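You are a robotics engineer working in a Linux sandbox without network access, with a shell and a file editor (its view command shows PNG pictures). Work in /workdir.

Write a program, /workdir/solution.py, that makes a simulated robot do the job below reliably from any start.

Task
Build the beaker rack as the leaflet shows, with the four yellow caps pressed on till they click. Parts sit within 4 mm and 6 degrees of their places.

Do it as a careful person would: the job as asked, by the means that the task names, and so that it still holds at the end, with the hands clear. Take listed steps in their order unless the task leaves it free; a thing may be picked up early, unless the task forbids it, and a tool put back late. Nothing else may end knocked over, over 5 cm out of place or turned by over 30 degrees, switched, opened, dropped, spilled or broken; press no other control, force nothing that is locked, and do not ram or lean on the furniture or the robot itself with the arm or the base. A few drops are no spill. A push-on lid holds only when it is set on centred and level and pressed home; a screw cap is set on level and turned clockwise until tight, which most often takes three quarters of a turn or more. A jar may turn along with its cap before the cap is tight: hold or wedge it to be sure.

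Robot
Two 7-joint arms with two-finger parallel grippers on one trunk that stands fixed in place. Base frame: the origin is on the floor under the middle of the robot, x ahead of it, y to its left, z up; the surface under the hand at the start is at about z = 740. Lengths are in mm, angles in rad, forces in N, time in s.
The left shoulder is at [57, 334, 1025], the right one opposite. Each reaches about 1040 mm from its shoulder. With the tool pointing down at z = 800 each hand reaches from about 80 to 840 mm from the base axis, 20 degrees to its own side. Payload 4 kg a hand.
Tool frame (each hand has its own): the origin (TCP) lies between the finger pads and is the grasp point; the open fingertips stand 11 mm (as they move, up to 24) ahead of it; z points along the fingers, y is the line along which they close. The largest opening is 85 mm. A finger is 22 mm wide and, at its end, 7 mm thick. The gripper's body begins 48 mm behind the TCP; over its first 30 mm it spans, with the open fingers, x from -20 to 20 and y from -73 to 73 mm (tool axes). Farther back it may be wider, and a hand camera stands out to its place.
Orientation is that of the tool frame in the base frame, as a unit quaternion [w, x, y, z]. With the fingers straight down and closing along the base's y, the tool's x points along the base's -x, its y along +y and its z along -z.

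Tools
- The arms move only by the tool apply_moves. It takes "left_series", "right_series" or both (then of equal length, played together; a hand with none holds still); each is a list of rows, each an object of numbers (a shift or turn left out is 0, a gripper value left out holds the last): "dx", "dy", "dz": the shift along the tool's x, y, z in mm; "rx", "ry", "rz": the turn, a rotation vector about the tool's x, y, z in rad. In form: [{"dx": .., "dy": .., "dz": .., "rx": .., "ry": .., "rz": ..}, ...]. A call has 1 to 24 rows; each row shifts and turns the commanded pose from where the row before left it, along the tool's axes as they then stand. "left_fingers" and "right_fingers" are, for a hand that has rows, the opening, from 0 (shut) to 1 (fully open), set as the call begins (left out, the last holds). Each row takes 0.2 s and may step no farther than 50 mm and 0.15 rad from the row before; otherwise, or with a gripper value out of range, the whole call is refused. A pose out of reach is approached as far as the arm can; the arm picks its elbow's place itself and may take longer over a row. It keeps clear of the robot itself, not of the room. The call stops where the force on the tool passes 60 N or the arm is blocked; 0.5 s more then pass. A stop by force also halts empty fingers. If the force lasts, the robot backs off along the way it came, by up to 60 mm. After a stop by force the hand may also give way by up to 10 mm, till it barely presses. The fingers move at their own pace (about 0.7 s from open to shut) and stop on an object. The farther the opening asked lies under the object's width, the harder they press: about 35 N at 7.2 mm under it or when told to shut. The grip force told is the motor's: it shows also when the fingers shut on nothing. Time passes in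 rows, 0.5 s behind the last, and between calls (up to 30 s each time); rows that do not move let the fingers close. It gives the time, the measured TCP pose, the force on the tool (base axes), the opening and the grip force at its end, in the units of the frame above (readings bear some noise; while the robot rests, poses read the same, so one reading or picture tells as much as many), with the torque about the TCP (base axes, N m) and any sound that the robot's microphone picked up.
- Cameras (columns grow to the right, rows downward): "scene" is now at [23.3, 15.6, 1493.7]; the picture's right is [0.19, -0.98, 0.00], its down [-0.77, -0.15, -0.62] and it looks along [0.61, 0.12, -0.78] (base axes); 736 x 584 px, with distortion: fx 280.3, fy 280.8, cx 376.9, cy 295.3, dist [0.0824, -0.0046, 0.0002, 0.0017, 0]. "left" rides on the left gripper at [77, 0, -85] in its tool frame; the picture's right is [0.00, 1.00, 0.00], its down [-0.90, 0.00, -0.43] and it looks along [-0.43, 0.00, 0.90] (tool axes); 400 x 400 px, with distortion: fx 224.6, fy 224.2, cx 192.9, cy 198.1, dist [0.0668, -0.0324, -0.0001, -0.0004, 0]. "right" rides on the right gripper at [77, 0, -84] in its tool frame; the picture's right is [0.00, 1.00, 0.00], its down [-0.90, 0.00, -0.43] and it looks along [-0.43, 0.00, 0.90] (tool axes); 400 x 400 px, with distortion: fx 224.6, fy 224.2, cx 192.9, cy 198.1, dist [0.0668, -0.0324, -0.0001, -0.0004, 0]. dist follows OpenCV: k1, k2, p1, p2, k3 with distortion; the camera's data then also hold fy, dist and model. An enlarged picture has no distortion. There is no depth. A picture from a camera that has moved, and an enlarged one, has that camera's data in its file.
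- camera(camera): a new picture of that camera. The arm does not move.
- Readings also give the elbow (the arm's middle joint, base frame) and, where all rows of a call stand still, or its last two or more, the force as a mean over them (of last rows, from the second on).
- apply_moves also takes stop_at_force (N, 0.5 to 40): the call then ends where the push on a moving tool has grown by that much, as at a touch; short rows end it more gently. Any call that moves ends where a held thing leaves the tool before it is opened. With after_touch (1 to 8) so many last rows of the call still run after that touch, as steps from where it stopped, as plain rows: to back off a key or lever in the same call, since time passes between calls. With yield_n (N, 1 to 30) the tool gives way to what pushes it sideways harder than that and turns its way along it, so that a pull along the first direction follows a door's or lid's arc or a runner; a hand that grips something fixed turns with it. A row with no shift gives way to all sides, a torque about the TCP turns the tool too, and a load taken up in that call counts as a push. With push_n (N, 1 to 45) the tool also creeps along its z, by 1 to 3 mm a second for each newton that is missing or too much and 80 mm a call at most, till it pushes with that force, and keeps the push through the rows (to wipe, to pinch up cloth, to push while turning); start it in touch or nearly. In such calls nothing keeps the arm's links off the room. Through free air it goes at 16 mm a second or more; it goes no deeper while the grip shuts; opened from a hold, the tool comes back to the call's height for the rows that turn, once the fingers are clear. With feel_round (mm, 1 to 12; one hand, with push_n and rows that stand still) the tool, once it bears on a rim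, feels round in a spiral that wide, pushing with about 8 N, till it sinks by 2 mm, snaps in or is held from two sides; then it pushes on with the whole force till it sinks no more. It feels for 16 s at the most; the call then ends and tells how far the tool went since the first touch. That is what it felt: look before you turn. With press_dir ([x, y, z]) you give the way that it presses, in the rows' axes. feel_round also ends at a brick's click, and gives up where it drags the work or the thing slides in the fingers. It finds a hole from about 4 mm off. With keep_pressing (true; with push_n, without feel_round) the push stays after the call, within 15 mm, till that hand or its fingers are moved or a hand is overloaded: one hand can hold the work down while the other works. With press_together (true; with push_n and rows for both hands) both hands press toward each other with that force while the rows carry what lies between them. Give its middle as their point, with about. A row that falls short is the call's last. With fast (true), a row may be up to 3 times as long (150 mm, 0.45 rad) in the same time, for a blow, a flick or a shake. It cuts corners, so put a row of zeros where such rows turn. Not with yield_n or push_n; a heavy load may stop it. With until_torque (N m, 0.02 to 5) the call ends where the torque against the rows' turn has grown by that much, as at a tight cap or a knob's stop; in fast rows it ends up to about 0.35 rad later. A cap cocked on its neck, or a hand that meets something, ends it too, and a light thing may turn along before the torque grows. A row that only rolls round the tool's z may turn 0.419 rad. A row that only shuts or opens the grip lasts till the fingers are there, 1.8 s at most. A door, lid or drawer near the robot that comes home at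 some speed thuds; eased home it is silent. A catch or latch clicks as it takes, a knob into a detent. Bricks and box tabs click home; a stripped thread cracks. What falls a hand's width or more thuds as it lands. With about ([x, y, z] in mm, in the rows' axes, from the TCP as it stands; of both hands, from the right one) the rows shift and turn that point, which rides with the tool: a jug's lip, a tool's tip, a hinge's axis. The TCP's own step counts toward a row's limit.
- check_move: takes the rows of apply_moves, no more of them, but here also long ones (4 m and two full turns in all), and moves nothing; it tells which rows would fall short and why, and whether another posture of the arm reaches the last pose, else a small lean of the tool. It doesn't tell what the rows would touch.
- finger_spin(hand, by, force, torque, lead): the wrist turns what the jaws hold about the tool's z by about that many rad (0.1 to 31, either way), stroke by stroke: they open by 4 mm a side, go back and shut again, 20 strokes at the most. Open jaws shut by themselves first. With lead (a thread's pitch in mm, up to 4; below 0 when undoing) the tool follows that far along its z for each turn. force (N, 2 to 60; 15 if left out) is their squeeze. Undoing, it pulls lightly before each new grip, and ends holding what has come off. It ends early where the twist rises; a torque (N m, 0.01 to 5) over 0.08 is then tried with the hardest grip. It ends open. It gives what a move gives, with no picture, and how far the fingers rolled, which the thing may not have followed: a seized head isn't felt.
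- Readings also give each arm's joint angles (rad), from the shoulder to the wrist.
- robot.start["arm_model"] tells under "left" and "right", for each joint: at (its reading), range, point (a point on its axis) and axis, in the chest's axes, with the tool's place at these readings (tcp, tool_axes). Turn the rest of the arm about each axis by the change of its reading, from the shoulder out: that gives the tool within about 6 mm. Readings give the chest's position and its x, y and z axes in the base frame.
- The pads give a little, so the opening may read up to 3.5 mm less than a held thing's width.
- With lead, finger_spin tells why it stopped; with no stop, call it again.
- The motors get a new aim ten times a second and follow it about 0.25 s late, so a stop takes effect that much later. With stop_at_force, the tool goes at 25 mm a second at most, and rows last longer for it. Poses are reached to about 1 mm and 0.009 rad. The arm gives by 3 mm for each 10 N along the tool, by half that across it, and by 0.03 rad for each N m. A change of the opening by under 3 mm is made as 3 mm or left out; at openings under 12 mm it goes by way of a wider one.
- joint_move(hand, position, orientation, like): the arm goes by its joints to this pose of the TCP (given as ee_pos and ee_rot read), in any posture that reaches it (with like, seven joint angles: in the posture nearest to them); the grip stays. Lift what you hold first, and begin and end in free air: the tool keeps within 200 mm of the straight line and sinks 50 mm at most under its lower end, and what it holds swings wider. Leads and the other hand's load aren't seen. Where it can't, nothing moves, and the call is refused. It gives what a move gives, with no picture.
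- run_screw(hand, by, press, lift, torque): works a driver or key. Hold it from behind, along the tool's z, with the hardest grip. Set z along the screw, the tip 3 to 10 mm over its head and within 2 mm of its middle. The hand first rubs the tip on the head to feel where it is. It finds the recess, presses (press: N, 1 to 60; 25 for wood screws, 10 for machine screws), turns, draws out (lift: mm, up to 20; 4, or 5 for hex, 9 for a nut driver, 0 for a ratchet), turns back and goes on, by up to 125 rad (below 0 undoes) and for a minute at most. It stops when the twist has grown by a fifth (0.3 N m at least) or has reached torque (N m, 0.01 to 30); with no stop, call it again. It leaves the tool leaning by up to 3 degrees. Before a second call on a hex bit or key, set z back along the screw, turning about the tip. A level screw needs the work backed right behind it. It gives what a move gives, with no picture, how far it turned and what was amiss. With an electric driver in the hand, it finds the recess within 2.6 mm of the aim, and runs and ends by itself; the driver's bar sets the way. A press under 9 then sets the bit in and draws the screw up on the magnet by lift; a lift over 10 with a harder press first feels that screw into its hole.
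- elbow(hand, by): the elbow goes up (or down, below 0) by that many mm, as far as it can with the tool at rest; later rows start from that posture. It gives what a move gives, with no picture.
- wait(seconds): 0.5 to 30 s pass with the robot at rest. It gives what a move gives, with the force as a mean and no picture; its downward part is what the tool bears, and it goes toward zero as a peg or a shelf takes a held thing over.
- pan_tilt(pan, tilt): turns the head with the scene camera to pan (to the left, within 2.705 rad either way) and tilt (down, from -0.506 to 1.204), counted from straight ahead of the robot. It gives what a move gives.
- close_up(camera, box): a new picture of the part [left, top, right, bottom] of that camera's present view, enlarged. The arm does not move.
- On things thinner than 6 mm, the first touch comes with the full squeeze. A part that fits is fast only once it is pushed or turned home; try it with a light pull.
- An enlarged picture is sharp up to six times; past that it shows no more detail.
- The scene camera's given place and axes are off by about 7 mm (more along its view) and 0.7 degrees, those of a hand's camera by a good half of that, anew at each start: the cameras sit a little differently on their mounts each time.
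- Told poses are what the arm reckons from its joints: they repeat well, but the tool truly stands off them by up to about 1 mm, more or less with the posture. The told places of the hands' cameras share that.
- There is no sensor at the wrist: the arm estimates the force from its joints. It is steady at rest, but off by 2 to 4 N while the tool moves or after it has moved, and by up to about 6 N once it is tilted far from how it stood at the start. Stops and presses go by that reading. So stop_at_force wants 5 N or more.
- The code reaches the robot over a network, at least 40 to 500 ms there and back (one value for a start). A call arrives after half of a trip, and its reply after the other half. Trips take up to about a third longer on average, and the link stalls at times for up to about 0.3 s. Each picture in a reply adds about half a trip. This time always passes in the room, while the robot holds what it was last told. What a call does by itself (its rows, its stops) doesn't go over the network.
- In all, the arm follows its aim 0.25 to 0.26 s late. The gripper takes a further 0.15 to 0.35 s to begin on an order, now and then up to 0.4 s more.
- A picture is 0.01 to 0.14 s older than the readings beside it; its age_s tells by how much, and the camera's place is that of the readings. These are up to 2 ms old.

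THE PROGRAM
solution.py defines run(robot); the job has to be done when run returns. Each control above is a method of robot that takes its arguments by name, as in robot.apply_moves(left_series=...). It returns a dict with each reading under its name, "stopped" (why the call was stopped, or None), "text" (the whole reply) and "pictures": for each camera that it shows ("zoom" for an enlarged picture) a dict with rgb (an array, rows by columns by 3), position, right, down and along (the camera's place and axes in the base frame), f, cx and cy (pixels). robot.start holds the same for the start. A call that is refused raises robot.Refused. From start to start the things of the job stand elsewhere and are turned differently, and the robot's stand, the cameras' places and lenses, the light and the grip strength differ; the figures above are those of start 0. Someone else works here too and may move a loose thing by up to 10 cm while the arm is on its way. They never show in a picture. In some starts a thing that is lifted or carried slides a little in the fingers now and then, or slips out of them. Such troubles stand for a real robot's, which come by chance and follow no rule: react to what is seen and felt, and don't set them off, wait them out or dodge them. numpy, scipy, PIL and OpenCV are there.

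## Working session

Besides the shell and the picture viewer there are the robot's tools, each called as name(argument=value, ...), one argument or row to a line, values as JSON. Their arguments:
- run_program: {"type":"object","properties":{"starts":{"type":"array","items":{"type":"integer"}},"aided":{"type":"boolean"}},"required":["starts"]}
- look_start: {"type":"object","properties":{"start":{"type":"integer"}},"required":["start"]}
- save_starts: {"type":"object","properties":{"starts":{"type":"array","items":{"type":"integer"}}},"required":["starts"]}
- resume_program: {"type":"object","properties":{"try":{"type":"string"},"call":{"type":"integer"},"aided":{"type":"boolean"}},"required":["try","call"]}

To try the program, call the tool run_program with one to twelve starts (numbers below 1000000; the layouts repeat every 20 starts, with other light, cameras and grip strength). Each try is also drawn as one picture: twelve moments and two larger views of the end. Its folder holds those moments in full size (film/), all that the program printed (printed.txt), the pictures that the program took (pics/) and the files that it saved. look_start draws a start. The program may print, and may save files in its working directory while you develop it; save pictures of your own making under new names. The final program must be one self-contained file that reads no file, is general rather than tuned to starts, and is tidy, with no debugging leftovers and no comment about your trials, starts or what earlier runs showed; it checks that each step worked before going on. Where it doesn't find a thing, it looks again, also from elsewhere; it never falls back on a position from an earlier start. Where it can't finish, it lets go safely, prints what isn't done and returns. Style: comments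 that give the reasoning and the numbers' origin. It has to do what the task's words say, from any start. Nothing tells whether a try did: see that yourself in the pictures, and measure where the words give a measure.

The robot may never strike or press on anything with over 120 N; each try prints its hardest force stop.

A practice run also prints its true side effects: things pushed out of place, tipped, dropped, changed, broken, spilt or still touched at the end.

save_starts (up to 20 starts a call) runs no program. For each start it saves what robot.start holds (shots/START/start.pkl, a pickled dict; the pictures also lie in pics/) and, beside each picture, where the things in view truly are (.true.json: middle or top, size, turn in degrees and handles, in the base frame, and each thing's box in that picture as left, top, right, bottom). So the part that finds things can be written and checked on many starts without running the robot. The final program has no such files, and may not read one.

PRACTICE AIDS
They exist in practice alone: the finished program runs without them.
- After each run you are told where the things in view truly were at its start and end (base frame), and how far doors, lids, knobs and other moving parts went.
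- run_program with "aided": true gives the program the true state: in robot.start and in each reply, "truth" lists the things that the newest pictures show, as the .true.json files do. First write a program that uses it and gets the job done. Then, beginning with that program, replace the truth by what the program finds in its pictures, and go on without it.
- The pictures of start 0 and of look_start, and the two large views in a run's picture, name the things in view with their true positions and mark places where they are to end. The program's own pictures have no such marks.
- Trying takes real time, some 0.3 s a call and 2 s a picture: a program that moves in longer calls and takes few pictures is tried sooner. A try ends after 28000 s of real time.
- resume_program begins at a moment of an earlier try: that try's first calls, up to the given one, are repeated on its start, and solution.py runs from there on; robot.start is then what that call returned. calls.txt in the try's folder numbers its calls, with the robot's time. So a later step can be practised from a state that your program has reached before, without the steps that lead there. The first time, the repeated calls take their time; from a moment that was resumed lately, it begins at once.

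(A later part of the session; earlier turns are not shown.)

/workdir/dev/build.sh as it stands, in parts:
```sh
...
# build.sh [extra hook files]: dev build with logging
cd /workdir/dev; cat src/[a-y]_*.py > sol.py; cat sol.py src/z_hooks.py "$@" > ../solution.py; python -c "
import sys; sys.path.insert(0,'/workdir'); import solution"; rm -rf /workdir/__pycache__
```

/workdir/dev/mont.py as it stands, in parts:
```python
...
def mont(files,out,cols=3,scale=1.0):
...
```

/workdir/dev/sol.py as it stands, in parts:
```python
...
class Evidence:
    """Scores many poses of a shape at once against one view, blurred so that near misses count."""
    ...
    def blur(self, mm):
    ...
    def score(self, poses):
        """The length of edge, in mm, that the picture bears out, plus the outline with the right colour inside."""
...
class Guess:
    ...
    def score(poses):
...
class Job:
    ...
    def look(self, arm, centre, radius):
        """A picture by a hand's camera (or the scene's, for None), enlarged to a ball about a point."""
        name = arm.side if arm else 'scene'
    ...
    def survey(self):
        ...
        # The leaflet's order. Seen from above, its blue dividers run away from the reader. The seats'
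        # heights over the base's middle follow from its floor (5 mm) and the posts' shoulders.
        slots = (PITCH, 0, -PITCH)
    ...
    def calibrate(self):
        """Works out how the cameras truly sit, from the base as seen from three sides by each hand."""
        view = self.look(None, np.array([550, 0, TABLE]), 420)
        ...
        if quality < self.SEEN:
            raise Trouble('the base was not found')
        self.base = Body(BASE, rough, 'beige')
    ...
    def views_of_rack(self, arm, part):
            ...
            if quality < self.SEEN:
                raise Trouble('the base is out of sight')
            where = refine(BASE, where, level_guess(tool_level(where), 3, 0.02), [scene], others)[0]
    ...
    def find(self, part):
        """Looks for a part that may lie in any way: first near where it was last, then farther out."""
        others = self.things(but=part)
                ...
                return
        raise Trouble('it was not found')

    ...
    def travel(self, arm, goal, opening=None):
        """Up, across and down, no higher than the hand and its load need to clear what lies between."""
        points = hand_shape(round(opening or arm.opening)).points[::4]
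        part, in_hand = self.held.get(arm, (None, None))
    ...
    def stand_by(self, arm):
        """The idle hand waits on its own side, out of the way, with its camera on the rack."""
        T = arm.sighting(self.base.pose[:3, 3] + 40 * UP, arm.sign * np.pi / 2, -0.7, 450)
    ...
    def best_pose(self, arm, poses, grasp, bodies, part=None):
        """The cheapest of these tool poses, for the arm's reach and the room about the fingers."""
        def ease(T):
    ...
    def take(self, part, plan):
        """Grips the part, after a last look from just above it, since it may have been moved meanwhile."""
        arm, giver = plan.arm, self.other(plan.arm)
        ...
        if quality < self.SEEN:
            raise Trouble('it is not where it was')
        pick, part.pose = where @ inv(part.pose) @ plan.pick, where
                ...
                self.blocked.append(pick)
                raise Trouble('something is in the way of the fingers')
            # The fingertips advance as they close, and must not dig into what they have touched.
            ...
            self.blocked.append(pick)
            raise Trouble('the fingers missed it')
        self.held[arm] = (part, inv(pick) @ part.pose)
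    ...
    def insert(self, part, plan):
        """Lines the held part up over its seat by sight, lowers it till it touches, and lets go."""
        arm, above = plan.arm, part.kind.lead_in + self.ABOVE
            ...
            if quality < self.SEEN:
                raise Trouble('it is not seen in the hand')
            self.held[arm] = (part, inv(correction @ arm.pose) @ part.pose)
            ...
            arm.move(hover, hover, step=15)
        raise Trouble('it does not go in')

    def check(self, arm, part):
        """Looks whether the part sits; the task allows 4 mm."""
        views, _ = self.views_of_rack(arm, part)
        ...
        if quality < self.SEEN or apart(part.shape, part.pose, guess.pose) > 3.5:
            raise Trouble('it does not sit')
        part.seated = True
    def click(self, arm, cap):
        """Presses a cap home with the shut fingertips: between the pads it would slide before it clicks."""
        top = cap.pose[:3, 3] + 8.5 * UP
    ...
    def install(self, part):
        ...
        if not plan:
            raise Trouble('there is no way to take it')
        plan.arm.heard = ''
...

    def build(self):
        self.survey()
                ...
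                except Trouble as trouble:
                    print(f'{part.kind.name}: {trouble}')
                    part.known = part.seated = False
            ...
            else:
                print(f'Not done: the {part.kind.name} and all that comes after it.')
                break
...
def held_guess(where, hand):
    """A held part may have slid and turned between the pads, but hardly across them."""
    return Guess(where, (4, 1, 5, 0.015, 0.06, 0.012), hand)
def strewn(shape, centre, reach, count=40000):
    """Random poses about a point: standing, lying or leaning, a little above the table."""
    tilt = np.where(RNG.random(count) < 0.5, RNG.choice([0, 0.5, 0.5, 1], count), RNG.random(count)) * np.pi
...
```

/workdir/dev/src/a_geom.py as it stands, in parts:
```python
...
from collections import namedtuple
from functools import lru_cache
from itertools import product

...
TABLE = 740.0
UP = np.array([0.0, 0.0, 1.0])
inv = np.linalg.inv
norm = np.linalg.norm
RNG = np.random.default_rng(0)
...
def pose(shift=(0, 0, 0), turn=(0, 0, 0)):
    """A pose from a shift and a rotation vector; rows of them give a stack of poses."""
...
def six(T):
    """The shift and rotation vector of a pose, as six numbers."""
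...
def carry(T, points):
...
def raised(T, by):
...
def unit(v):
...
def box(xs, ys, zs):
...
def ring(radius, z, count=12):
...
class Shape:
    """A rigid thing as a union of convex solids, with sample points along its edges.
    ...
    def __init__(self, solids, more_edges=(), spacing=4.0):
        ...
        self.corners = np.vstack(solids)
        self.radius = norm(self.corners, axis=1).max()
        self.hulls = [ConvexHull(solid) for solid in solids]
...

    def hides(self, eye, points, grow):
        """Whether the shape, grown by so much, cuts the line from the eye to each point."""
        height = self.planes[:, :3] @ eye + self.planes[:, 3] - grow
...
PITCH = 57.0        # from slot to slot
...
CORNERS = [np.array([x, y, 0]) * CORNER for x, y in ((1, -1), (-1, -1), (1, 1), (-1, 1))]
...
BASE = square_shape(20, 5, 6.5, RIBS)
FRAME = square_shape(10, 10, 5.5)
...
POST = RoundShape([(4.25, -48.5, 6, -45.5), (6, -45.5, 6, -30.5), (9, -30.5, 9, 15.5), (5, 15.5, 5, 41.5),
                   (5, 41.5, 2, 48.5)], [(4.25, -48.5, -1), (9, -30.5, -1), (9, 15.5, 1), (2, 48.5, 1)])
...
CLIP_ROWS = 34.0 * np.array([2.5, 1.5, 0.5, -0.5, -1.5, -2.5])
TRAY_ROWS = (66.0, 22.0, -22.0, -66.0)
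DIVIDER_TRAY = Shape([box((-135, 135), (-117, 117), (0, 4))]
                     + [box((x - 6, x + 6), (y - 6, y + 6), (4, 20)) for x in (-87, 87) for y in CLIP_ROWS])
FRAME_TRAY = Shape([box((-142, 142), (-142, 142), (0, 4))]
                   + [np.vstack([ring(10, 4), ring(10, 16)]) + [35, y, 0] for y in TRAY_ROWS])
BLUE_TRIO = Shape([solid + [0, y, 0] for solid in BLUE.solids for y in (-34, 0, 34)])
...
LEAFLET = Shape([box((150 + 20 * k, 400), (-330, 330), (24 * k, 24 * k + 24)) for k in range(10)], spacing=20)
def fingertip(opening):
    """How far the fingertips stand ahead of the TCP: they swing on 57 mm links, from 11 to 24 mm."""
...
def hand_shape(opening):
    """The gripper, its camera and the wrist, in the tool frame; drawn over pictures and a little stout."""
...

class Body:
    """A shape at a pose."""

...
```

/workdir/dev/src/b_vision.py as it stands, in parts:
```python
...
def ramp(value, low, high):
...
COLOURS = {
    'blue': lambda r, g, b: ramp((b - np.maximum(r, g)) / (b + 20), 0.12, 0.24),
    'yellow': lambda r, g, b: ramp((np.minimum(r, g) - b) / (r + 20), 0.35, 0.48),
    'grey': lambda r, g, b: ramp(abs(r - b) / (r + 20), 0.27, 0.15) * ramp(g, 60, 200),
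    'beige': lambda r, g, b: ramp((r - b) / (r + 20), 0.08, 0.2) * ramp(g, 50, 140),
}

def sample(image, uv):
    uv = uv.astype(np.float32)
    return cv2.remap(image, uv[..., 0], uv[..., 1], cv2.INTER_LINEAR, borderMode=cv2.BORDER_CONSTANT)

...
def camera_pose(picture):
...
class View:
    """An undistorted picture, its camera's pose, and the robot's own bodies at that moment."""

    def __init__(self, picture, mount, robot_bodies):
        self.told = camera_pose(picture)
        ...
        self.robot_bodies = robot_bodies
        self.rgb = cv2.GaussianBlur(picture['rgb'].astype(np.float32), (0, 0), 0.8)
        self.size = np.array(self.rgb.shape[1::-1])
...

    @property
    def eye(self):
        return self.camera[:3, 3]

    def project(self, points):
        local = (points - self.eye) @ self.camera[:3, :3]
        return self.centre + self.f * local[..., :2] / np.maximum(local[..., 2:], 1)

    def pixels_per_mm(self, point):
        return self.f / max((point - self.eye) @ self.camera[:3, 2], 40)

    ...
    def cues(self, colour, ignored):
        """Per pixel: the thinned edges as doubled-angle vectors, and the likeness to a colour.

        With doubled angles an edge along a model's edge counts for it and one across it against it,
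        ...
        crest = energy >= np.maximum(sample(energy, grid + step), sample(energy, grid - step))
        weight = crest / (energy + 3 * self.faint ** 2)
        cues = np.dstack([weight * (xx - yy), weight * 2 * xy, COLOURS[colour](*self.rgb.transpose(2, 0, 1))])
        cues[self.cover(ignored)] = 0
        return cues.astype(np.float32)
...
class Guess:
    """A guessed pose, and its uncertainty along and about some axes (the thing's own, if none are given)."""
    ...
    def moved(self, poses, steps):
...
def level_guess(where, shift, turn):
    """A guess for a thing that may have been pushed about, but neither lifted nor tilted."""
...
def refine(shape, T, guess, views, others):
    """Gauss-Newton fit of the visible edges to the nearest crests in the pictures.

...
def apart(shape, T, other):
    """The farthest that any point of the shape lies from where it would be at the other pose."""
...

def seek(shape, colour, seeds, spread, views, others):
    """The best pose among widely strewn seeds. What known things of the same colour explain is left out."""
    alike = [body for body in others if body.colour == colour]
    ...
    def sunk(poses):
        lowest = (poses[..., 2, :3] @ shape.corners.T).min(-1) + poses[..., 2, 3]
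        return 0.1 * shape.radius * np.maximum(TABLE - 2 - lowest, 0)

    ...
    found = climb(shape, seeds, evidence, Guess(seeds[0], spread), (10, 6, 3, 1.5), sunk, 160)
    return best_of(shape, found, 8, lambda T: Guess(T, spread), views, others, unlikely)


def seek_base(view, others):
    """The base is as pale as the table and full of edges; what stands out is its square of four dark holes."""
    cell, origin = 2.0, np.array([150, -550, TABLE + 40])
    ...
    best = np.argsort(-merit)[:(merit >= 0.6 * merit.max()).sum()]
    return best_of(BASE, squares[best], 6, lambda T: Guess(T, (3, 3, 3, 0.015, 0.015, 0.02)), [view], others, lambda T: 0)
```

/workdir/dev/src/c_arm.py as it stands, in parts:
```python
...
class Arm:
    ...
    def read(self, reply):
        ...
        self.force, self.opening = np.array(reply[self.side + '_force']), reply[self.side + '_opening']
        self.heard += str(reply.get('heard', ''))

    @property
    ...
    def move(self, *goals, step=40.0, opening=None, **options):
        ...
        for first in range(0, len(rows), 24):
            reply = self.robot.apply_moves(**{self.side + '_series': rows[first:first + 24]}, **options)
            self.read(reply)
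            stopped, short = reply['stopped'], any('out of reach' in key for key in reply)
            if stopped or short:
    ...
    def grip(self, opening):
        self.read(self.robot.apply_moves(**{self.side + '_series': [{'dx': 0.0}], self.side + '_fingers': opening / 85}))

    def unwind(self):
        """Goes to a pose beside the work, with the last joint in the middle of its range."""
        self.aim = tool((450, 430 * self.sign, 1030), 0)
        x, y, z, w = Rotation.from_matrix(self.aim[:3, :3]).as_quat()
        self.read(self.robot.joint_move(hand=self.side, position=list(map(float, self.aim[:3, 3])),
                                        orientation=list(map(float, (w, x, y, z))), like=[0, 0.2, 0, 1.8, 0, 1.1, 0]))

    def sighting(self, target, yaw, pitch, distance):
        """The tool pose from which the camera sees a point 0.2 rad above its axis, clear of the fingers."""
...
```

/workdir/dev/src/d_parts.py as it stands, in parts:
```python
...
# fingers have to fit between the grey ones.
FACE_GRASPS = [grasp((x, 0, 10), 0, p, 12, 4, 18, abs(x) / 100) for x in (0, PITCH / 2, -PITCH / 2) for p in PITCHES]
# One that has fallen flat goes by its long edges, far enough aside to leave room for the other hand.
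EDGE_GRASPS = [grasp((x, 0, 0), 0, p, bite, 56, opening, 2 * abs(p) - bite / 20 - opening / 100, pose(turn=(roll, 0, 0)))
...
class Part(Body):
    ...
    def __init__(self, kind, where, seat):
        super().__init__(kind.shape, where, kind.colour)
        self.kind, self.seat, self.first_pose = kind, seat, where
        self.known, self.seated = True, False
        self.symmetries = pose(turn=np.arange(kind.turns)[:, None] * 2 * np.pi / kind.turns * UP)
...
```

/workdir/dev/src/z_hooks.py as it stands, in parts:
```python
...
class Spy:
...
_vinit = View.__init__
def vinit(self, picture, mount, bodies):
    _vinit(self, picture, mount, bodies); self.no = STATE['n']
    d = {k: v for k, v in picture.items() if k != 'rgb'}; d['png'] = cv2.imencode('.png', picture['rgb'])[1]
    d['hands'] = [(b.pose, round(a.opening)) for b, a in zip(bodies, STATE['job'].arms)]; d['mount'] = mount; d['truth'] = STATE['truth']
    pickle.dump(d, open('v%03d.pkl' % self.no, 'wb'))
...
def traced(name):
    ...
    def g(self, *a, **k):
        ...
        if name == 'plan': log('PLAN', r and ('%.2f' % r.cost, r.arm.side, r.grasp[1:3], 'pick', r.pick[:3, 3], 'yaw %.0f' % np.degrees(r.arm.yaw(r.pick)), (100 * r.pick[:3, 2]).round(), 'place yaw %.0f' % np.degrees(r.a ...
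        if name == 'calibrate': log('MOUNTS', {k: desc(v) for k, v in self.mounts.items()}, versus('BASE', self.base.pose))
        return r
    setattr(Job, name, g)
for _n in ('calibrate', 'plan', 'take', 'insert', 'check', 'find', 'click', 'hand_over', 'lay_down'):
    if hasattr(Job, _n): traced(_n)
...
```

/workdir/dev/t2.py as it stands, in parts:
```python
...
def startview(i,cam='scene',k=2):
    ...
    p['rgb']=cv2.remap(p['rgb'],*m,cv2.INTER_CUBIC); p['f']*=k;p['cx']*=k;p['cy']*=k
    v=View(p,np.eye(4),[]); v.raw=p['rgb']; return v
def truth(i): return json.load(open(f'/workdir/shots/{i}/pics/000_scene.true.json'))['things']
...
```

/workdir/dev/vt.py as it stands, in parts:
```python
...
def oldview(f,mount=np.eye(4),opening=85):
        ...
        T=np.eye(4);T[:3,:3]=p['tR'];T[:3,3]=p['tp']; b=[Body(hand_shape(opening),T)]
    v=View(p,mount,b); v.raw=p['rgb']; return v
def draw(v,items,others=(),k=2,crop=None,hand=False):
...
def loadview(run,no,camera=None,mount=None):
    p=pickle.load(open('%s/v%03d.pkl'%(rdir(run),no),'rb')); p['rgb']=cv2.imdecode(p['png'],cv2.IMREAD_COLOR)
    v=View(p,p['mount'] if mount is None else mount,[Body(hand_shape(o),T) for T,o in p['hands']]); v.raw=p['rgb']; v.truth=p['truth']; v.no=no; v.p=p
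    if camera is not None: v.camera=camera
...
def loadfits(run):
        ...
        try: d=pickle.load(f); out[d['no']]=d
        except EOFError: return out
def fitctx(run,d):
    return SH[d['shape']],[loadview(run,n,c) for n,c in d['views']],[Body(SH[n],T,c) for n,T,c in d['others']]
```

```bash
cd /workdir/dev && python - <<'EOF'
import re
def sub(f,a,b):
    s=open(f).read(); assert s.count(a)==1,(f,a,s.count(a)); open(f,'w').write(s.replace(a,b))
f='src/a_geom.py'
sub(f,'''class Body:
''','''LIMB = Shape([np.vstack([ring(85, -250), ring(85, 250)])], spacing=100)     # an upper arm or a forearm


class Body:
''')
f='src/b_vision.py'
sub(f,"ramp(abs(r - b) / (r + 20), 0.27, 0.15) * ramp(g, 60, 200)","ramp(abs(r - b) / (r + 20), 0.2, 0.11) * ramp(g, 60, 200)")
sub(f,'''    def __init__(self, picture, mount, robot_bodies):''','''    def __init__(self, picture, mount, gains, robot_bodies):''')
sub(f,"cv2.GaussianBlur(picture['rgb'].astype(np.float32), (0, 0), 0.8)","cv2.GaussianBlur((picture['rgb'] * gains).astype(np.float32), (0, 0), 0.8)")
sub(f,'''        weight = crest / (energy + 3 * self.faint ** 2)
        cues = np.dstack([weight * (xx - yy), weight * 2 * xy, COLOURS[colour](*self.rgb.transpose(2, 0, 1))])
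''','''        likeness = COLOURS[colour](*self.rgb.transpose(2, 0, 1))
        beside = ramp(cv2.dilate(likeness, np.ones((5, 5), np.uint8)), -0.05, 0.3)
        weight = crest * beside / (energy + 3 * self.faint ** 2)
        cues = np.dstack([weight * (xx - yy), weight * 2 * xy, likeness])
''')
sub(f,'''        """Per pixel: the thinned edges as doubled-angle vectors, and the likeness to a colour.
''','''        """Per pixel: the thinned edges beside a colour, as doubled-angle vectors, and the likeness to it.
''')
f='src/c_arm.py'
sub(f,'''        self.heard += str(reply.get('heard', ''))
''','''        self.elbow, self.joints = np.array(reply[self.side + '_elbow']), np.array(reply[self.side + '_joint angles'])
        self.heard += str(reply.get('heard', ''))
''')
sub(f,'''    @property
    def body(self):
        return Body(hand_shape(round(self.opening)), self.pose)
''','''    @property
    def hand(self):
        return Body(hand_shape(round(self.opening)), self.pose)

    @property
    def bodies(self):
        """The hand, and the two limbs, which often stand in the scene camera's way."""
        chain = np.array([self.shoulder, self.elbow, carry(self.pose, -self.WRIST * UP)])
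        return [self.hand] + [Body(LIMB, pose((a + b) / 2, np.pi * unit(unit(b - a) + UP))) for a, b in zip(chain, chain[1:])]
''')
sub(f,'''    def unwind(self):
        """Goes to a pose beside the work, with the last joint in the middle of its range."""
        self.aim = tool((450, 430 * self.sign, 1030), 0)
        x, y, z, w = Rotation.from_matrix(self.aim[:3, :3]).as_quat()
        self.read(self.robot.joint_move(hand=self.side, position=list(map(float, self.aim[:3, 3])),
                                        orientation=list(map(float, (w, x, y, z))), like=[0, 0.2, 0, 1.8, 0, 1.1, 0]))
''','''    def unwind(self):
        """Goes by its joints to a pose high beside the work, in which each is far from its ends."""
        home = tool((450, 430 * self.sign, 1030), 0)
        x, y, z, w = map(float, Rotation.from_matrix(home[:3, :3]).as_quat())
        self.read(self.robot.joint_move(hand=self.side, position=home[:3, 3].tolist(), orientation=[w, x, y, z],
                                        like=[0, 0.2, 0, 1.8, 0, 1.1, 0]))
        self.aim = self.pose
''')
f='src/d_parts.py'
sub(f,"for x in (0, PITCH / 2, -PITCH / 2) for p in PITCHES]","\n               for x in PITCH * np.array([0, 0.5, -0.5, 1.5, -1.5]) for p in PITCHES]")
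sub(f,"abs(x) / 100) \n","abs(x) / 100)\n")
sub(f,'''        self.kind, self.seat, self.first_pose = kind, seat, where
''','''        self.kind, self.seat = kind, seat
        self.on_tray = self.taken_from = where
''')
EOF
cat > src/e_job.py <<'EOF'

# -------------------------------------------------------------------------------------- the job

SEEN = 0.33     # a right fit has 0.45 or more of its edges borne out, a wrong one mostly under 0.25


def on_table(T):
    return pose((*T[:2, 3], TABLE + 20), np.arctan2(T[1, 0], T[0, 0]) * UP)


def held_guess(where, hand):
    """A held part may have slid and turned between the pads, but hardly across them."""
    return Guess(where, (4, 1, 5, 0.015, 0.06, 0.012), hand)


def strewn_level(centre, reach, count=60000):
    """Random upright poses about a point, turned by up to 45 degrees."""
    return pose(centre + RNG.uniform(-1, 1, (count, 3)) * [*reach, 0], RNG.uniform(-0.8, 0.8, (count, 1)) * UP)


def strewn(shape, centre, reach, count=120000):
    """Random poses about a point: standing, lying or leaning, a little above the table."""
    tilt = np.where(RNG.random(count) < 0.5, RNG.choice([0, 0.5, 0.5, 1], count), RNG.random(count)) * np.pi
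    slope = RNG.normal(0, 0.12, count)
    turn = Rotation.from_euler('ZYX', np.c_[RNG.uniform(-np.pi, np.pi, count), slope, tilt])
    poses = pose(centre + RNG.normal(0, reach / 2, (count, 3)), turn.as_rotvec())
    poses[:, 2, 3] = TABLE + RNG.exponential(22, count) - shape.lowest(poses) + poses[:, 2, 3]
    return poses


class Workplace:
    """The two arms, the three cameras, and what is known of the things on the table."""
    GAP = 20.0      # kept under a moving hand or part: a slide in the fingers may take up 15 mm of it

    def __init__(self, robot):
        self.robot = robot
        self.arms = [Arm(robot, 'right'), Arm(robot, 'left')]
        self.mounts = {camera: np.eye(4) for camera in ('scene', 'left', 'right')}
        self.gains = {camera: np.ones(3) for camera in self.mounts}
        self.base, self.parts, self.trays, self.leaflet = None, [], [], None
        self.held = {}      # for each hand that holds something: the part and its pose in the tool frame

    def other(self, arm):
        return self.arms[1 - self.arms.index(arm)]

    def things(self, but=None):
        return [body for body in [self.base, self.leaflet, *self.trays, *self.parts] if body not in (but, None)]

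    def travel(self, arm, goal, opening=None):
        """Up, across and down, no higher than the hand and its load need to clear what lies between."""
        points = hand_shape(round(opening or arm.opening)).points[::4]
        part, in_hand = self.held.get(arm, (None, None))
        if part:
            points = np.vstack([points, carry(in_hand, part.shape.points)])
        height = height_map(self.things(but=part))
        level = max(T[2, 3] + (height(carry(T, points)) - carry(T, points)[:, 2]).max() + self.GAP
                    for T in [arm.aim] + arm.between(arm.aim, goal, 25))
        stops = [raised(T, level - T[2, 3]) for T in (arm.aim, goal) if level > T[2, 3] + 1]
        try:
            arm.move(*stops, goal, goal, step=30 if part else 45, opening=opening)
        finally:
            if part:
                part.pose = arm.pose @ in_hand

    def stand_by(self, arm):
        """The idle hand waits on its own side, out of the way, with its camera on the rack."""
        T = arm.sighting(self.base.pose[:3, 3] + 40 * UP, arm.sign * np.pi / 2, -0.7, 450)
        if abs(T - arm.aim).max() > 10:
            self.travel(arm, T, opening=85)

    def look(self, arm, centre, radius):
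        """A picture by a hand's camera (or the scene's, for None), enlarged to a ball about a point."""
        name = arm.side if arm else 'scene'
        lens = self.robot.start['pictures'][name]
        camera = (arm.pose @ arm.lens if arm else camera_pose(lens)) @ self.mounts[name]
        x, y, depth = carry(inv(camera), centre)
        slope = np.array([x, y]) / depth
        middle = [lens['cx'], lens['cy']] + lens['f'] * slope * (1 + lens['dist'][0] * slope @ slope)
        size = np.array(lens['rgb'].shape[1::-1])
        half = size * np.clip(lens['f'] * radius / depth / size.min(), 1 / 12, 1 / 2)   # sharp up to six times
        middle = np.clip(middle, half, size - half)
        reply = self.robot.close_up(camera=name, box=[int(round(v)) for v in (*(middle - half), *(middle + half))])
        for each in self.arms:
            each.read(reply)
        return View(reply['pictures']['zoom'], self.mounts[name], self.gains[name], [b for a in self.arms for b in a.bodies])

    def look_from(self, arm, centre, radius, swing, pitch, distance):
        self.travel(arm, arm.vantage(centre, swing, pitch, distance), opening=85)
        return self.look(arm, centre, radius)

    def find_base(self):
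        """The base's rough pose, by the scene camera or, failing that, by the hands' cameras."""
        for arm, y in ((None, 0), (self.arms[0], -120), (self.arms[1], 120)):
            centre = np.array([500, y, TABLE])
            view = self.look_from(arm, centre, 420, 0, 0.7, 480) if arm else self.look(None, centre, 420)
            if arm:
                arm.unwind()
            where, quality = seek_base(view)
            if quality > SEEN:
                return where
        raise Trouble('the base was not found')

    def calibrate(self):
        """Works out how the cameras truly sit, from the base as seen from three sides by each hand."""
        rough = self.find_base()
        self.base, self.leaflet = Body(BASE, rough, 'beige'), Body(LEAFLET, pose((*rough[:2, 3], TABLE)))
        centre = rough[:3, 3] + 20 * UP
        views = {self.look(None, centre, 190): 'scene'}
        for arm in self.arms:
            for swing, pitch in ((-1.4, 0.35), (0, 0.7), (1.4, 0.35)):
                views[self.look_from(arm, centre, 200, swing * arm.sign, pitch, 340)] = arm.side
            self.stand_by(arm)

        def unpack(x):
            return (pose((x[0], x[1], TABLE + 20), x[2] * UP),
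                    {name: pose(m[:3], m[3:]) for name, m in zip(self.mounts, x[3:].reshape(3, 6))})

        def misfit(x, sights):
            base, mounts = unpack(x)
            for view, name in views.items():
                view.camera = view.told @ mounts[name]
            return np.concatenate([x[3:] / np.tile([5, 5, 8, 0.01, 0.01, 0.01], 3)]     # the mounts' stated errors
                                  + [(view.project(carry(base, marks)) - seen).ravel() for view, seen in sights.items()])

        # The second round puts right a view in which the first has settled on the wrong edges.
        marks, x = box((-120, 120), (-120, 120), (-15, 20)), np.r_[six(rough)[[0, 1, 5]], np.zeros(18)]
        fits = {view: seek_base(view) for view in views}
        for _ in range(2):
            sights = {view: view.project(carry(T, marks)) for view, (T, quality) in fits.items()
                      if quality > SEEN and apart(BASE, T, rough) < 60}
            x = least_squares(misfit, x, args=(sights,), x_scale='jac', loss='soft_l1').x
            self.base.pose, self.mounts = unpack(x)
            fits = {view: fit(BASE, 'beige', Guess(self.base.pose, (2, 2, 2, 0.01, 0.01, 0.01)), [view], []) for view in views}
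        if any(quality < SEEN or apart(BASE, T, self.base.pose) > 4 for T, quality in fits.values()):
            raise Trouble('the cameras disagree about the base')
        # The bars of the base's floor are its palest part; they serve as a colour card.
        floor = carry(self.base.pose, box(np.arange(-80, 80, 2), np.arange(-80, 80, 2), (-15,)))
        for name, view in dict(zip(views.values(), views)).items():
            self.gains[name] *= BASE_COLOUR / np.percentile(sample(view.rgb, view.project(floor)[None])[0], 85, axis=0)

    def survey(self):
        """Finds the two trays by the frame and the blue dividers, and lists the parts in the leaflet's order."""
        centre = self.base.pose[:3, 3] * [1, 1, 0] + TABLE * UP
        views = [self.look(None, centre, 420)]

        def find_level(shape, colour, height):
            for arm in (*self.arms, None):
                where, quality = seek(shape, colour, strewn_level(centre + height * UP, (250, 550)), LEVEL, views, [self.base])
                if quality > SEEN:
                    return where
                if arm:
                    views.append(self.look_from(arm, centre + [0, 290 * arm.sign, 0], 300, 0, 0.6, 400))
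                    self.stand_by(arm)
            raise Trouble(f'the {colour} parts were not found')

        frame, rows = find_level(FRAME, 'beige', 14), find_level(BLUE_TRIO, 'blue', 32) @ pose((0, -CLIP_ROWS[4], 0))
        self.trays = [Body(FRAME_TRAY, raised(frame, -14)), Body(DIVIDER_TRAY, raised(rows, -32))]
        # In the leaflet the blue dividers run away from the reader. The seats' heights over the base's
        # middle follow from its floor (5 mm) and the posts' shoulders.
        slots = (PITCH, 0, -PITCH)
        self.parts = (
            [Part(GREY_DIVIDER, rows @ pose((0, y, 0)), pose((x, 0, 13), np.pi / 2 * UP)) for y, x in zip(CLIP_ROWS[:3], slots)]
            + [Part(BLUE_DIVIDER, rows @ pose((0, y, 0)), pose((0, slot, 13))) for y, slot in zip(CLIP_ROWS[3:], slots)]
            + [Part(CORNER_POST, frame @ pose((35, y, 38.5)), pose(c + 48.5 * UP)) for y, c in zip(TRAY_ROWS, CORNERS)]
            + [Part(TOP_FRAME, frame, pose(75 * UP))]
            + [Part(POST_CAP, frame @ pose((-35, y, -1.5)), pose(c + 94.5 * UP)) for y, c in zip(TRAY_ROWS, CORNERS)])

    def seat(self, part):
        return part.nearest(self.base.pose @ part.seat)

    def follow_base(self, views):
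        """Updates where the base and the parts in it are: it is loose, and may have been pushed or moved."""
        rack = [part for part in self.parts if part.seated] + [self.base]
        others = self.things(but=self.base)
        where, quality = fit(BASE, 'beige', level_guess(self.base.pose, 5, 0.025), views, others)
        if quality < SEEN + 0.1:
            others = [body for body in others if body not in rack]
            views = [self.look(arm, self.base.pose[:3, 3], 300) for arm in (None, *self.arms)]
            found = seek(BASE, 'beige', strewn_level(self.base.pose[:3, 3], (120, 120)), LEVEL, views, others)
            where, quality = max((where, quality), found, key=lambda option: option[1])
            if quality < SEEN:
                raise Trouble('the base is out of sight')
        shift = on_table(where) @ inv(self.base.pose)
        for body in rack:
            body.pose = shift @ body.pose

    def views_of_rack(self, arm, part):
        """Pictures of a part at the rack by all three cameras, brought to agree on where the base is.

        The arms know their places to a millimetre or so only, which is half of what the parts allow.
        Returns the views, and the correction that was needed for this arm's.
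        """
        centre, radius = part.pose[:3, 3] - 20 * UP, max(part.shape.radius + 45, 100)
        views = [self.look(None, self.base.pose[:3, 3] + 40 * UP, 175)]
        views += [self.look(looker, centre, radius) for looker in (self.other(arm), arm)]
        self.follow_base(views)
        guess = Guess(self.base.pose, (1.5, 1.5, 1, 0.003, 0.003, 0.006))
        for view in views:
            seen, quality = fit(BASE, 'beige', guess, [view], self.things(but=self.base))
            correction = self.base.pose @ inv(seen) if quality > SEEN and apart(BASE, seen, guess.pose) < 4 else np.eye(4)
            view.camera = correction @ view.camera
        return views, correction

    def find(self, part):
        """Looks for a part that may lie in any way: first near where it was last, then farther out."""
        others, centre = self.things(but=part), np.r_[part.pose[:2, 3], TABLE + 25]
        for reach in (110, 220, 400):
            radius = reach + part.shape.radius
            views = [self.look(None, centre, radius)]
            arm = self.arms[int(centre[1] > self.base.pose[1, 3])]
            views += [self.look_from(arm, centre, radius, swing, 0.45, 200 + radius / 2) for swing in (-1.2, 1.2)]
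            T, quality = seek(part.shape, part.colour, strewn(part.shape, centre, reach), ANYHOW, views, others,
                              hints=(self.seat(part), part.taken_from))
            if quality > 0.7 * SEEN:
                views = [self.look_from(arm, T[:3, 3], part.shape.radius + 40, swing, 0.5, 250) for swing in (1.4, 0, -1.4)]
                T, quality = fit(part.shape, part.colour, Guess(T, np.r_[3, 3, 3, 3 / part.shape.levers]), views, others)
            self.stand_by(arm)
            if quality > SEEN:
                part.pose, part.known = T, True
                return
        raise Trouble('it was not found')


class Job(Workplace):
    ATTEMPTS = 8

    def __init__(self, robot):
        super().__init__(robot)
        self.blocked = []       # tool poses that were tried in vain

    def best_pose(self, arm, poses, grasp, bodies, part=None):
        """The cheapest of these tool poses, for the arm's reach and the room about the fingers."""
        def ease(T):
            tried = sum(norm((T - B)[:3, 3]) < 12 and abs(T - B)[:3, :3].max() < 0.2 for B in self.blocked)
            return max(arm.strain(T), arm.strain(backed_off(T, 75))) + 1.5 * tried

        best = (np.inf, None)
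        for cost, T in sorted(((ease(T), T) for T in poses), key=lambda option: option[0]):
            if cost >= min(best[0], 5):
                break
            gap = min(clearance(Body(hand_shape(grasp.opening), T), bodies + [part] * bool(part)),
                      clearance(Body(hand_shape(grasp.width), T), bodies))
            cost += 0.1 * max(0, 4 - gap) + (5 if gap < 0.3 else 0)
            if cost < best[0]:
                best = (cost, T)
        return best

    def plan(self, part, grasps, goals, arms):
        """The arm and grasp that suit both the part as it lies and one of these poses for it; None if none do."""
        best = Plan(5, None, None, None, None)
        options = [(g.cost + 0.003 * max(0, arm.sign * (self.base.pose - part.pose)[1, 3]), arm, g) for arm in arms for g in grasps]
        least = min(option[0] for option in options)
        goals = np.concatenate([goal @ part.symmetries for goal in goals])
        for cost, arm, g in sorted(((cost - least, arm, g) for cost, arm, g in options), key=lambda option: option[0]):
            if cost >= best.cost:
                break
            bodies = self.things(but=part)
            pick_cost, pick = self.best_pose(arm, part.pose @ part.symmetries @ g.pose, g,
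                                             bodies + [giver.hand for giver in self.held], part)
            if cost + pick_cost < best.cost:
                place_cost, place = self.best_pose(arm, goals @ g.pose, g, bodies)
                if cost + pick_cost + place_cost < best.cost:
                    best = Plan(cost + pick_cost + place_cost, arm, g, pick, place)
        return best if best.arm else None

    def take(self, part, plan):
        """Grips the part, after a last look from just above it, since it may have been moved meanwhile."""
        arm, giver = plan.arm, self.other(plan.arm)
        if giver not in self.held:
            self.stand_by(giver)
        self.travel(arm, backed_off(plan.pick, 75), opening=plan.grasp.opening)
        views = [self.look(arm, part.pose[:3, 3], part.shape.radius + 40)]
        guess = level_guess(part.pose, 4, 0.025)
        if giver in self.held:
            views.append(self.look(giver, part.pose[:3, 3], part.shape.radius + 40))
            guess = held_guess(part.pose, giver.pose)
        where, quality = fit(part.shape, part.colour, guess, views, self.things(but=part))
        if quality < SEEN:
            raise Trouble('it is not where it was')
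        pick, part.pose = where @ inv(part.pose) @ plan.pick, where
        arm.move(backed_off(pick, 40))
        if arm.move(pick, step=5, stop_at_force=10):
            if norm((arm.pose - pick)[:3, 3]) > 4:
                self.blocked.append(pick)
                raise Trouble('something is in the way of the fingers')
            # The fingertips advance as they close, and must not dig into what they have touched.
            arm.move(backed_off(arm.pose, 0.5 + fingertip(plan.grasp.width) - fingertip(plan.grasp.opening)))
        arm.grip(0)
        if abs(arm.opening - plan.grasp.width) > min(3.5, plan.grasp.width / 2):
            self.blocked.append(pick)
            raise Trouble('the fingers missed it')
        self.held[arm] = (part, inv(pick) @ part.pose)
        if self.held.pop(giver, None):
            giver.grip(85)
            giver.move(giver.aim @ pose(-70 * UP))
            self.stand_by(giver)
        else:
            part.taken_from = part.pose
            arm.move(backed_off(arm.aim, 20), step=10)

    def let_go(self, arm, opening):
        self.held.pop(arm, None)
        arm.grip(opening)
        arm.move(backed_off(arm.aim, 20), backed_off(arm.aim, 70), step=20)

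    def set_down(self, arm, place):
        """Lowers the held part towards a tool pose till it touches, and lets go."""
        part, in_hand = self.held[arm]
        self.travel(arm, raised(place, 40))
        arm.move(raised(place, -5), step=3, stop_at_force=8)
        part.pose, part.known = arm.pose @ in_hand, False
        self.let_go(arm, min(85, arm.opening + 12))

    def insert(self, part, plan):
        """Lines the held part up over its seat by sight, lowers it till it touches, and lets go."""
        arm, above = plan.arm, part.kind.lead_in + self.GAP
        self.travel(arm, raised(plan.place, above))
        forces = [8, 10, 14]        # the force reading wanders by 4 N; a harder push would only shove the base
        for _ in range(7):
            views, correction = self.views_of_rack(arm, part)
            guess = held_guess(correction @ arm.pose @ self.held[arm][1], correction @ arm.pose)
            where, quality = fit(part.shape, part.colour, guess, views, self.things(but=part))
            if quality < SEEN:
                raise Trouble('it is not seen in the hand')
            part.pose, self.held[arm] = where, (part, inv(correction @ arm.pose) @ where)
            seat = self.seat(part)
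            hover = raised(seat, above) @ inv(where) @ arm.aim
            if apart(part.shape, where, raised(seat, above)) > 5:
                self.travel(arm, hover)     # a large correction is checked by another look
                continue
            floor = (seat @ inv(where) @ arm.pose)[2, 3]
            arm.move(hover, raised(hover, 6 - self.GAP), step=10)
            arm.move(raised(hover, -above - 4), step=3, stop_at_force=forces.pop(0))
            if arm.pose[2, 3] - floor < 2.5:
                part.pose = seat
                self.let_go(arm, plan.grasp.opening)
                return
            arm.move(hover, hover, step=15)
            if not forces:
                break
        raise Trouble('it does not go in')

    def check(self, arm, part):
        """Looks whether the part sits; the task allows 4 mm."""
        views, _ = self.views_of_rack(arm, part)
        guess = Guess(self.seat(part), np.r_[2, 2, 3, 1.5 / part.shape.levers])
        part.pose, quality = fit(part.shape, part.colour, guess, views, self.things(but=part))
        if quality < SEEN or apart(part.shape, part.pose, guess.pose) > 3.5:
            raise Trouble('it does not sit')
        part.seated = True

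    def click(self, cap):
        """Presses a cap home with the shut fingertips: between the pads it would slide before it clicks."""
        top = cap.pose[:3, 3] + 8.5 * UP
        options = [(arm, tool(top, arm.bearing(top), pitch) @ pose((7 * (pitch > 0), 0, -fingertip(0))))
                   for arm in self.arms for pitch in (0, 0.15, 0.3, 0.45)]
        arm, press = min(options, key=lambda o: o[0].strain(raised(o[1], 30)) + 3 * norm(o[1][:2, 2])
                         + norm(o[0].aim[:3, 3] - top) / 1000)
        for force in (30, 40, 40):
            if 'snap' in ''.join(each.heard for each in self.arms):
                return True
            self.stand_by(self.other(arm))
            self.travel(arm, raised(press, 40), opening=0)
            arm.move(raised(press, 6), step=15)
            arm.move(raised(press, -17), step=1.5, stop_at_force=force)
            arm.move(raised(press, 40), step=15)
        return 'snap' in ''.join(each.heard for each in self.arms)

    def hand_over(self, part):
        """A divider that lies flat is taken by its edges and held out, at 45 degrees, to the other hand."""
        plans = [self.plan(part, EDGE_GRASPS, [pose((450, y, 890), yaw * UP) @ pose(turn=(arm.sign * np.pi / 4, 0, 0))
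                                               for y in (-80, 0, 80) for yaw in (-0.3, 0, 0.3)], [arm]) for arm in self.arms]
        if any(plans):
            plan = min(filter(None, plans), key=lambda option: option.cost)
            self.take(part, plan)
            self.travel(plan.arm, plan.place)
            return self.plan(part, FACE_GRASPS, [self.seat(part)], [self.other(plan.arm)])

    def lay_aside(self, part):
        """A part that no grasp takes straight to its seat is first stood on its tray, or else laid there."""
        lying = [tray.pose @ pose((0, 0, 4 + part.shape.corners[:, 0].max()), yaw * UP) @ pose(turn=(np.pi / 2, 0, 0))
                 for tray in self.trays for yaw in np.arange(0, 2 * np.pi, np.pi / 4)]
        for goals in [[part.on_tray]] + [lying] * part.shape.is_round:
            plan = self.plan(part, part.kind.grasps, goals, self.arms)
            if plan:
                self.take(part, plan)
                self.set_down(plan.arm, plan.place)
                return
        raise Trouble('there is no way to take it')

    def install(self, part):
        """One attempt to bring a part from wherever it is into its seat."""
        if not part.known:
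            self.find(part)
        arm = self.arms[0]
        if apart(part.shape, part.pose, self.seat(part)) > 3:
            plan = self.plan(part, part.kind.grasps, [self.seat(part)], self.arms)
            if not plan and part.kind.grasps is FACE_GRASPS:
                plan = self.hand_over(part)
            if not plan:
                if self.held:
                    raise Trouble('the other hand cannot take it')
                return self.lay_aside(part)
            arm = plan.arm
            self.take(part, plan)
            for each in self.arms:
                each.heard = ''
            self.insert(part, plan)
        self.check(arm, part)

    def clear_hands(self):
        """After a trouble: puts back what is still held, and takes both hands up and aside."""
        for arm in sorted(self.arms, key=lambda each: each in self.held):
            with suppress(Trouble):
                if arm in self.held:
                    arm.grip(0)
                    part, in_hand = self.held[arm]
                    if arm.opening > 2:
                        places = np.concatenate([T @ part.symmetries @ inv(in_hand) for T in (part.on_tray, part.taken_from)])
                        self.set_down(arm, min(places, key=arm.strain))
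            with suppress(Trouble):
                if arm in self.held or arm.aim[2, 3] < 900:
                    self.let_go(arm, min(85, arm.opening + 12))
            with suppress(Trouble):
                arm.move(raised(arm.aim, max(0, 1000 - arm.aim[2, 3])))
            with suppress(Trouble):
                arm.unwind()
                self.stand_by(arm)

    def persist(self, name, step):
        """Runs a step till it works, clearing the hands after each trouble; returns whether it has worked."""
        for _ in range(self.ATTEMPTS):
            try:
                if step():
                    return True
            except Trouble as trouble:
                print(f'{name}: {trouble}')
                for part in self.parts:
                    part.known &= part.seated or part is not self.current
                self.clear_hands()
        return False

    def build(self):
        for arm in self.arms:
            arm.unwind()
        self.calibrate()
        self.survey()
        for part in self.parts:
            for attempt in range(self.ATTEMPTS):
                try:
                    self.install(part)
                    if part.seated:
                        if part.kind is POST_CAP and not self.click(part):
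                            print('no click')
                        break
                except Trouble as trouble:
                    print(f'{part.kind.name}: {trouble}')
                    part.known = part.seated = False
                    self.clear_hands()
            else:
                print(f'Not done: the {part.kind.name} and all that comes after it.')
                break
        for arm in self.arms:
            self.stand_by(arm)


def run(robot):
    Job(robot).build()
EOF
python - <<'EOF'
def sub(f,a,b):
    s=open(f).read(); assert s.count(a)==1,(f,a,s.count(a)); open(f,'w').write(s.replace(a,b))
f='src/a_geom.py'
sub(f,"from functools import lru_cache\n","from contextlib import suppress\nfrom functools import lru_cache\n")
sub(f,'''    def hides(self, eye, points, grow):
        """Whether''','''    def lowest(self, poses):
        """The height of the shape's lowest point, at each of these poses."""
        return (poses[..., 2, :3] @ self.outermost.T).min(-1) + poses[..., 2, 3]

    def hides(self, eye, points, grow):
        """Whether''')
sub(f,'''        self.radius = norm''','''        self.outermost = self.corners[ConvexHull(self.corners).vertices]
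        self.radius = norm''')
f='src/b_vision.py'
sub(f,'''

def sample(''','''BASE_COLOUR = np.array([215, 195, 155])     # as it looks where the trays look neutral


def sample(''')
sub(f,'''def seek(shape, colour, seeds, spread, views, others):
    """The best pose among widely strewn seeds. What known things of the same colour explain is left out."""''','''LEVEL, ANYHOW = (20, 20, 0.3, 0.002, 0.002, 0.2), (20, 20, 20, 0.5, 0.5, 0.5)     # how freely a search may step


def seek(shape, colour, seeds, spread, views, others, hints=()):
    """The best pose among widely strewn seeds and a few hints. What known things of that colour explain is left out."""''')
sub(f,'''        lowest = (poses[..., 2, :3] @ shape.corners.T).min(-1) + poses[..., 2, 3]
        return 0.1 * shape.radius * np.maximum(TABLE - 2 - lowest, 0)''','''        return 0.1 * shape.radius * np.maximum(TABLE - 2 - shape.lowest(poses), 0)''')
sub(f,"best_of(shape, found, 8, lambda","best_of(shape, [*hints, *found], 10, lambda")
sub(f,"def seek_base(view, others):","def seek_base(view):")
sub(f,"[view], others, lambda T: 0)","[view], [], lambda T: 0)")
f='src/c_arm.py'
sub(f,'''            reply = self.robot.apply_moves(**{self.side + '_series': rows[first:first + 24]}, **options)
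            self.read(reply)
''','''            reply = self.call(self.robot.apply_moves, **{self.side + '_series': rows[first:first + 24]}, **options)
''')
sub(f,'''        self.read(self.robot.apply_moves(**{self.side + '_series': [{'dx': 0.0}], self.side + '_fingers': opening / 85}))
''','''        self.call(self.robot.apply_moves, **{self.side + '_series': [{'dx': 0.0}], self.side + '_fingers': opening / 85})
''')
sub(f,'''        self.read(self.robot.joint_move(hand=self.side, position=home[:3, 3].tolist(), orientation=[w, x, y, z],
                                        like=[0, 0.2, 0, 1.8, 0, 1.1, 0]))
''','''        self.call(self.robot.joint_move, hand=self.side, position=home[:3, 3].tolist(), orientation=[w, x, y, z],
                  like=[0, 0.2, 0, 1.8, 0, 1.1, 0])
''')
sub(f,'''    @property
    def hand(self):''','''    def call(self, control, **arguments):
        try:
            reply = control(**arguments)
        except self.robot.Refused as refusal:
            raise Trouble(f'refused: {refusal}') from refusal
        self.read(reply)
        return reply

    @property
    def hand(self):''')
f='src/e_job.py'
sub(f,"hand_shape(round(opening or arm.opening))","hand_shape(round(arm.opening if opening is None else opening))")
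s=open(f).read(); i=s.index("    def persist("); j=s.index("    def build("); open(f,'w').write(s[:i]+s[j:])
f='src/z_hooks.py'
sub(f,"def vinit(self, picture, mount, bodies):\n    _vinit(self, picture, mount, bodies)","def vinit(self, picture, mount, gains, bodies):\n    _vinit(self, picture, mount, gains, bodies)")
sub(f,"d['hands'] = [(b.pose, round(a.opening)) for b, a in zip(bodies, STATE['job'].arms)]","d['gains'] = gains.copy(); d['limbs'] = [b.pose for b in bodies if b.shape is LIMB]; d['hands'] = [(a.pose, round(a.opening)) for a in STATE['job'].arms]")
sub(f,"def seek(shape, colour, seeds, spread, views, others):\n    t = time.time(); r = _seek(shape, colour, seeds, spread, views, others); record('seek', shape, views, others, (colour, seeds[:, :3, 3].mean(0), seeds[:, :2, 3].std(), spread), r, t)",
"def seek(shape, colour, seeds, spread, views, others, hints=()):\n    t = time.time(); r = _seek(shape, colour, seeds, spread, views, others, hints); record('seek', shape, views, others, (colour, seeds[:, :3, 3].mean(0), seeds[:, 0, 3].std(), spread, hints), r, t)")
sub(f,"def seek_base(view, others):\n    t = time.time(); r = _seek_base(view, others); record('seek_base', BASE, [view], others,","def seek_base(view):\n    t = time.time(); r = _seek_base(view); record('seek_base', BASE, [view], [],")
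sub(f,"'lay_down'","'lay_aside', 'set_down', 'clear_hands'")
sub(f,"            return o\n","""            for side in ('left', 'right'):
                j = np.array(o[side + '_joint angles'])
                if side + '_series' in kw: open('joints.txt', 'a').write('%d %s %s %s\\n' % (STATE['n'], side, ' '.join('%.2f' % x for x in j), o[side + '_ee_pos']))
            return o
""")
sub(f,"        if name == 'calibrate': log('MOUNTS', {k: desc(v) for k, v in self.mounts.items()},","        if name == 'calibrate': log('MOUNTS', {k: desc(v) for k, v in self.mounts.items()}, [(100 * g).round() for g in self.gains.values()],")
f='vt.py'
sub(f,"View(p,p['mount'] if mount is None else mount,[Body(hand_shape(o),T) for T,o in p['hands']])","View(p,p['mount'] if mount is None else mount,p.get('gains',1),[Body(hand_shape(o),T) for T,o in p['hands']]+[Body(LIMB,T) for T in p.get('limbs',[])])")
sub(f,"v=View(p,mount,b)","v=View(p,mount,1,b)")
sub('t2.py',"View(p,np.eye(4),[])","View(p,np.eye(4),1,[])")
EOF
./build.sh; cat > t15.py <<'EOF'
from vt import *
F=loadfits('014')
for k in (91,93,95):
    d=F[k]; sh,vs,ot=fitctx('014',d); t=time.time()
    T,q=seek(POST,'grey',strewn(POST,d['args'][1],{91:110,93:220,95:400}[k]),ANYHOW,vs,ot); print(desc(T),q,time.time()-t)
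# base search in three views
for k in (29,56,74,83):
    d=F[k]; sh,vs,ot=fitctx('014',d); t=time.time()
    T,q=seek(BASE,'beige',strewn_level(np.array([500,0,760]),(120,120)),LEVEL,vs,[]); print(desc(T),q,time.time()-t)
EOF
python t15.py
```

```text
  419.5  -131.7  755.7 |  11.60  84.49   18.97 0.29764990151445836 2.2192864418029785
  442.2  -133.6  752.8 | 114.16  41.42  102.23 0.25050515748621655 2.2386474609375
  484.2   210.6  748.5 | 119.08 -19.13 -119.67 0.396697197420429 2.1975936889648438
  461.9    50.7  760.0 |   0.01  -0.09    0.28 0.5959980609888984 1.6846184730529785
  462.1    50.7  759.9 |   0.01  -0.09    0.29 0.5392156204413593 2.155479669570923
  462.2    50.8  760.0 |  -0.03  -0.10    0.29 0.5187760405048659 1.8889753818511963
  467.4     4.4  760.1 |   0.31  -0.28    0.41 0.14694455587039312 1.9713492393493652
```

```bash
cd /workdir/dev && cat > t16.py <<'EOF'
from vt import *
F=loadfits('014'); d=F[91]; sh,vs,ot=fitctx('014',d)
G=pose((355.1,-58.1,808.4)); seeds=strewn(POST,d['args'][1],110)
alike=[b for b in ot if b.colour=='grey']
ev=[Evidence(v,POST,'grey',np.arange(len(POST.points)),alike+v.robot_bodies,G[:3,3]) for v in vs]
ims=[]
for b in (10,6,3,1.5):
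    for e in ev: e.blur(b)
    s=sum(e.score(seeds[:30000]) for e in ev)
    print(b,[e.score(G[None]).round() for e in ev],np.sort(s)[::-1][[0,10,40,160]].round(),desc(seeds[s.argmax()]))
for e in ev:
    c=e.cues; im=np.dstack([c[...,2],np.hypot(c[...,0],c[...,1]),c[...,2]]); ims.append(cv2.resize((255*im).clip(0,255).astype(np.uint8),None,fx=330/im.shape[0],fy=330/im.shape[0],interpolation=cv2.INTER_AREA))
mont(ims,'/tmp/a.png',3)
EOF
python t16.py
```

```text
10 [array([80.]), array([39.]), array([46.])] [445. 413. 373. 295.]   409.9  -129.4  751.7 |  72.06  70.42   79.18
6 [array([94.]), array([54.]), array([62.])] [389. 328. 262. 191.]   409.9  -129.4  751.7 |  72.06  70.42   79.18
3 [array([107.]), array([59.]), array([72.])] [273. 195. 149.  96.]   378.0  -132.9  754.0 |  68.10  73.43   77.18
1.5 [array([97.]), array([44.]), array([65.])] [205. 125.  79.  36.]   378.0  -132.9  754.0 |  68.10  73.43   77.18
```

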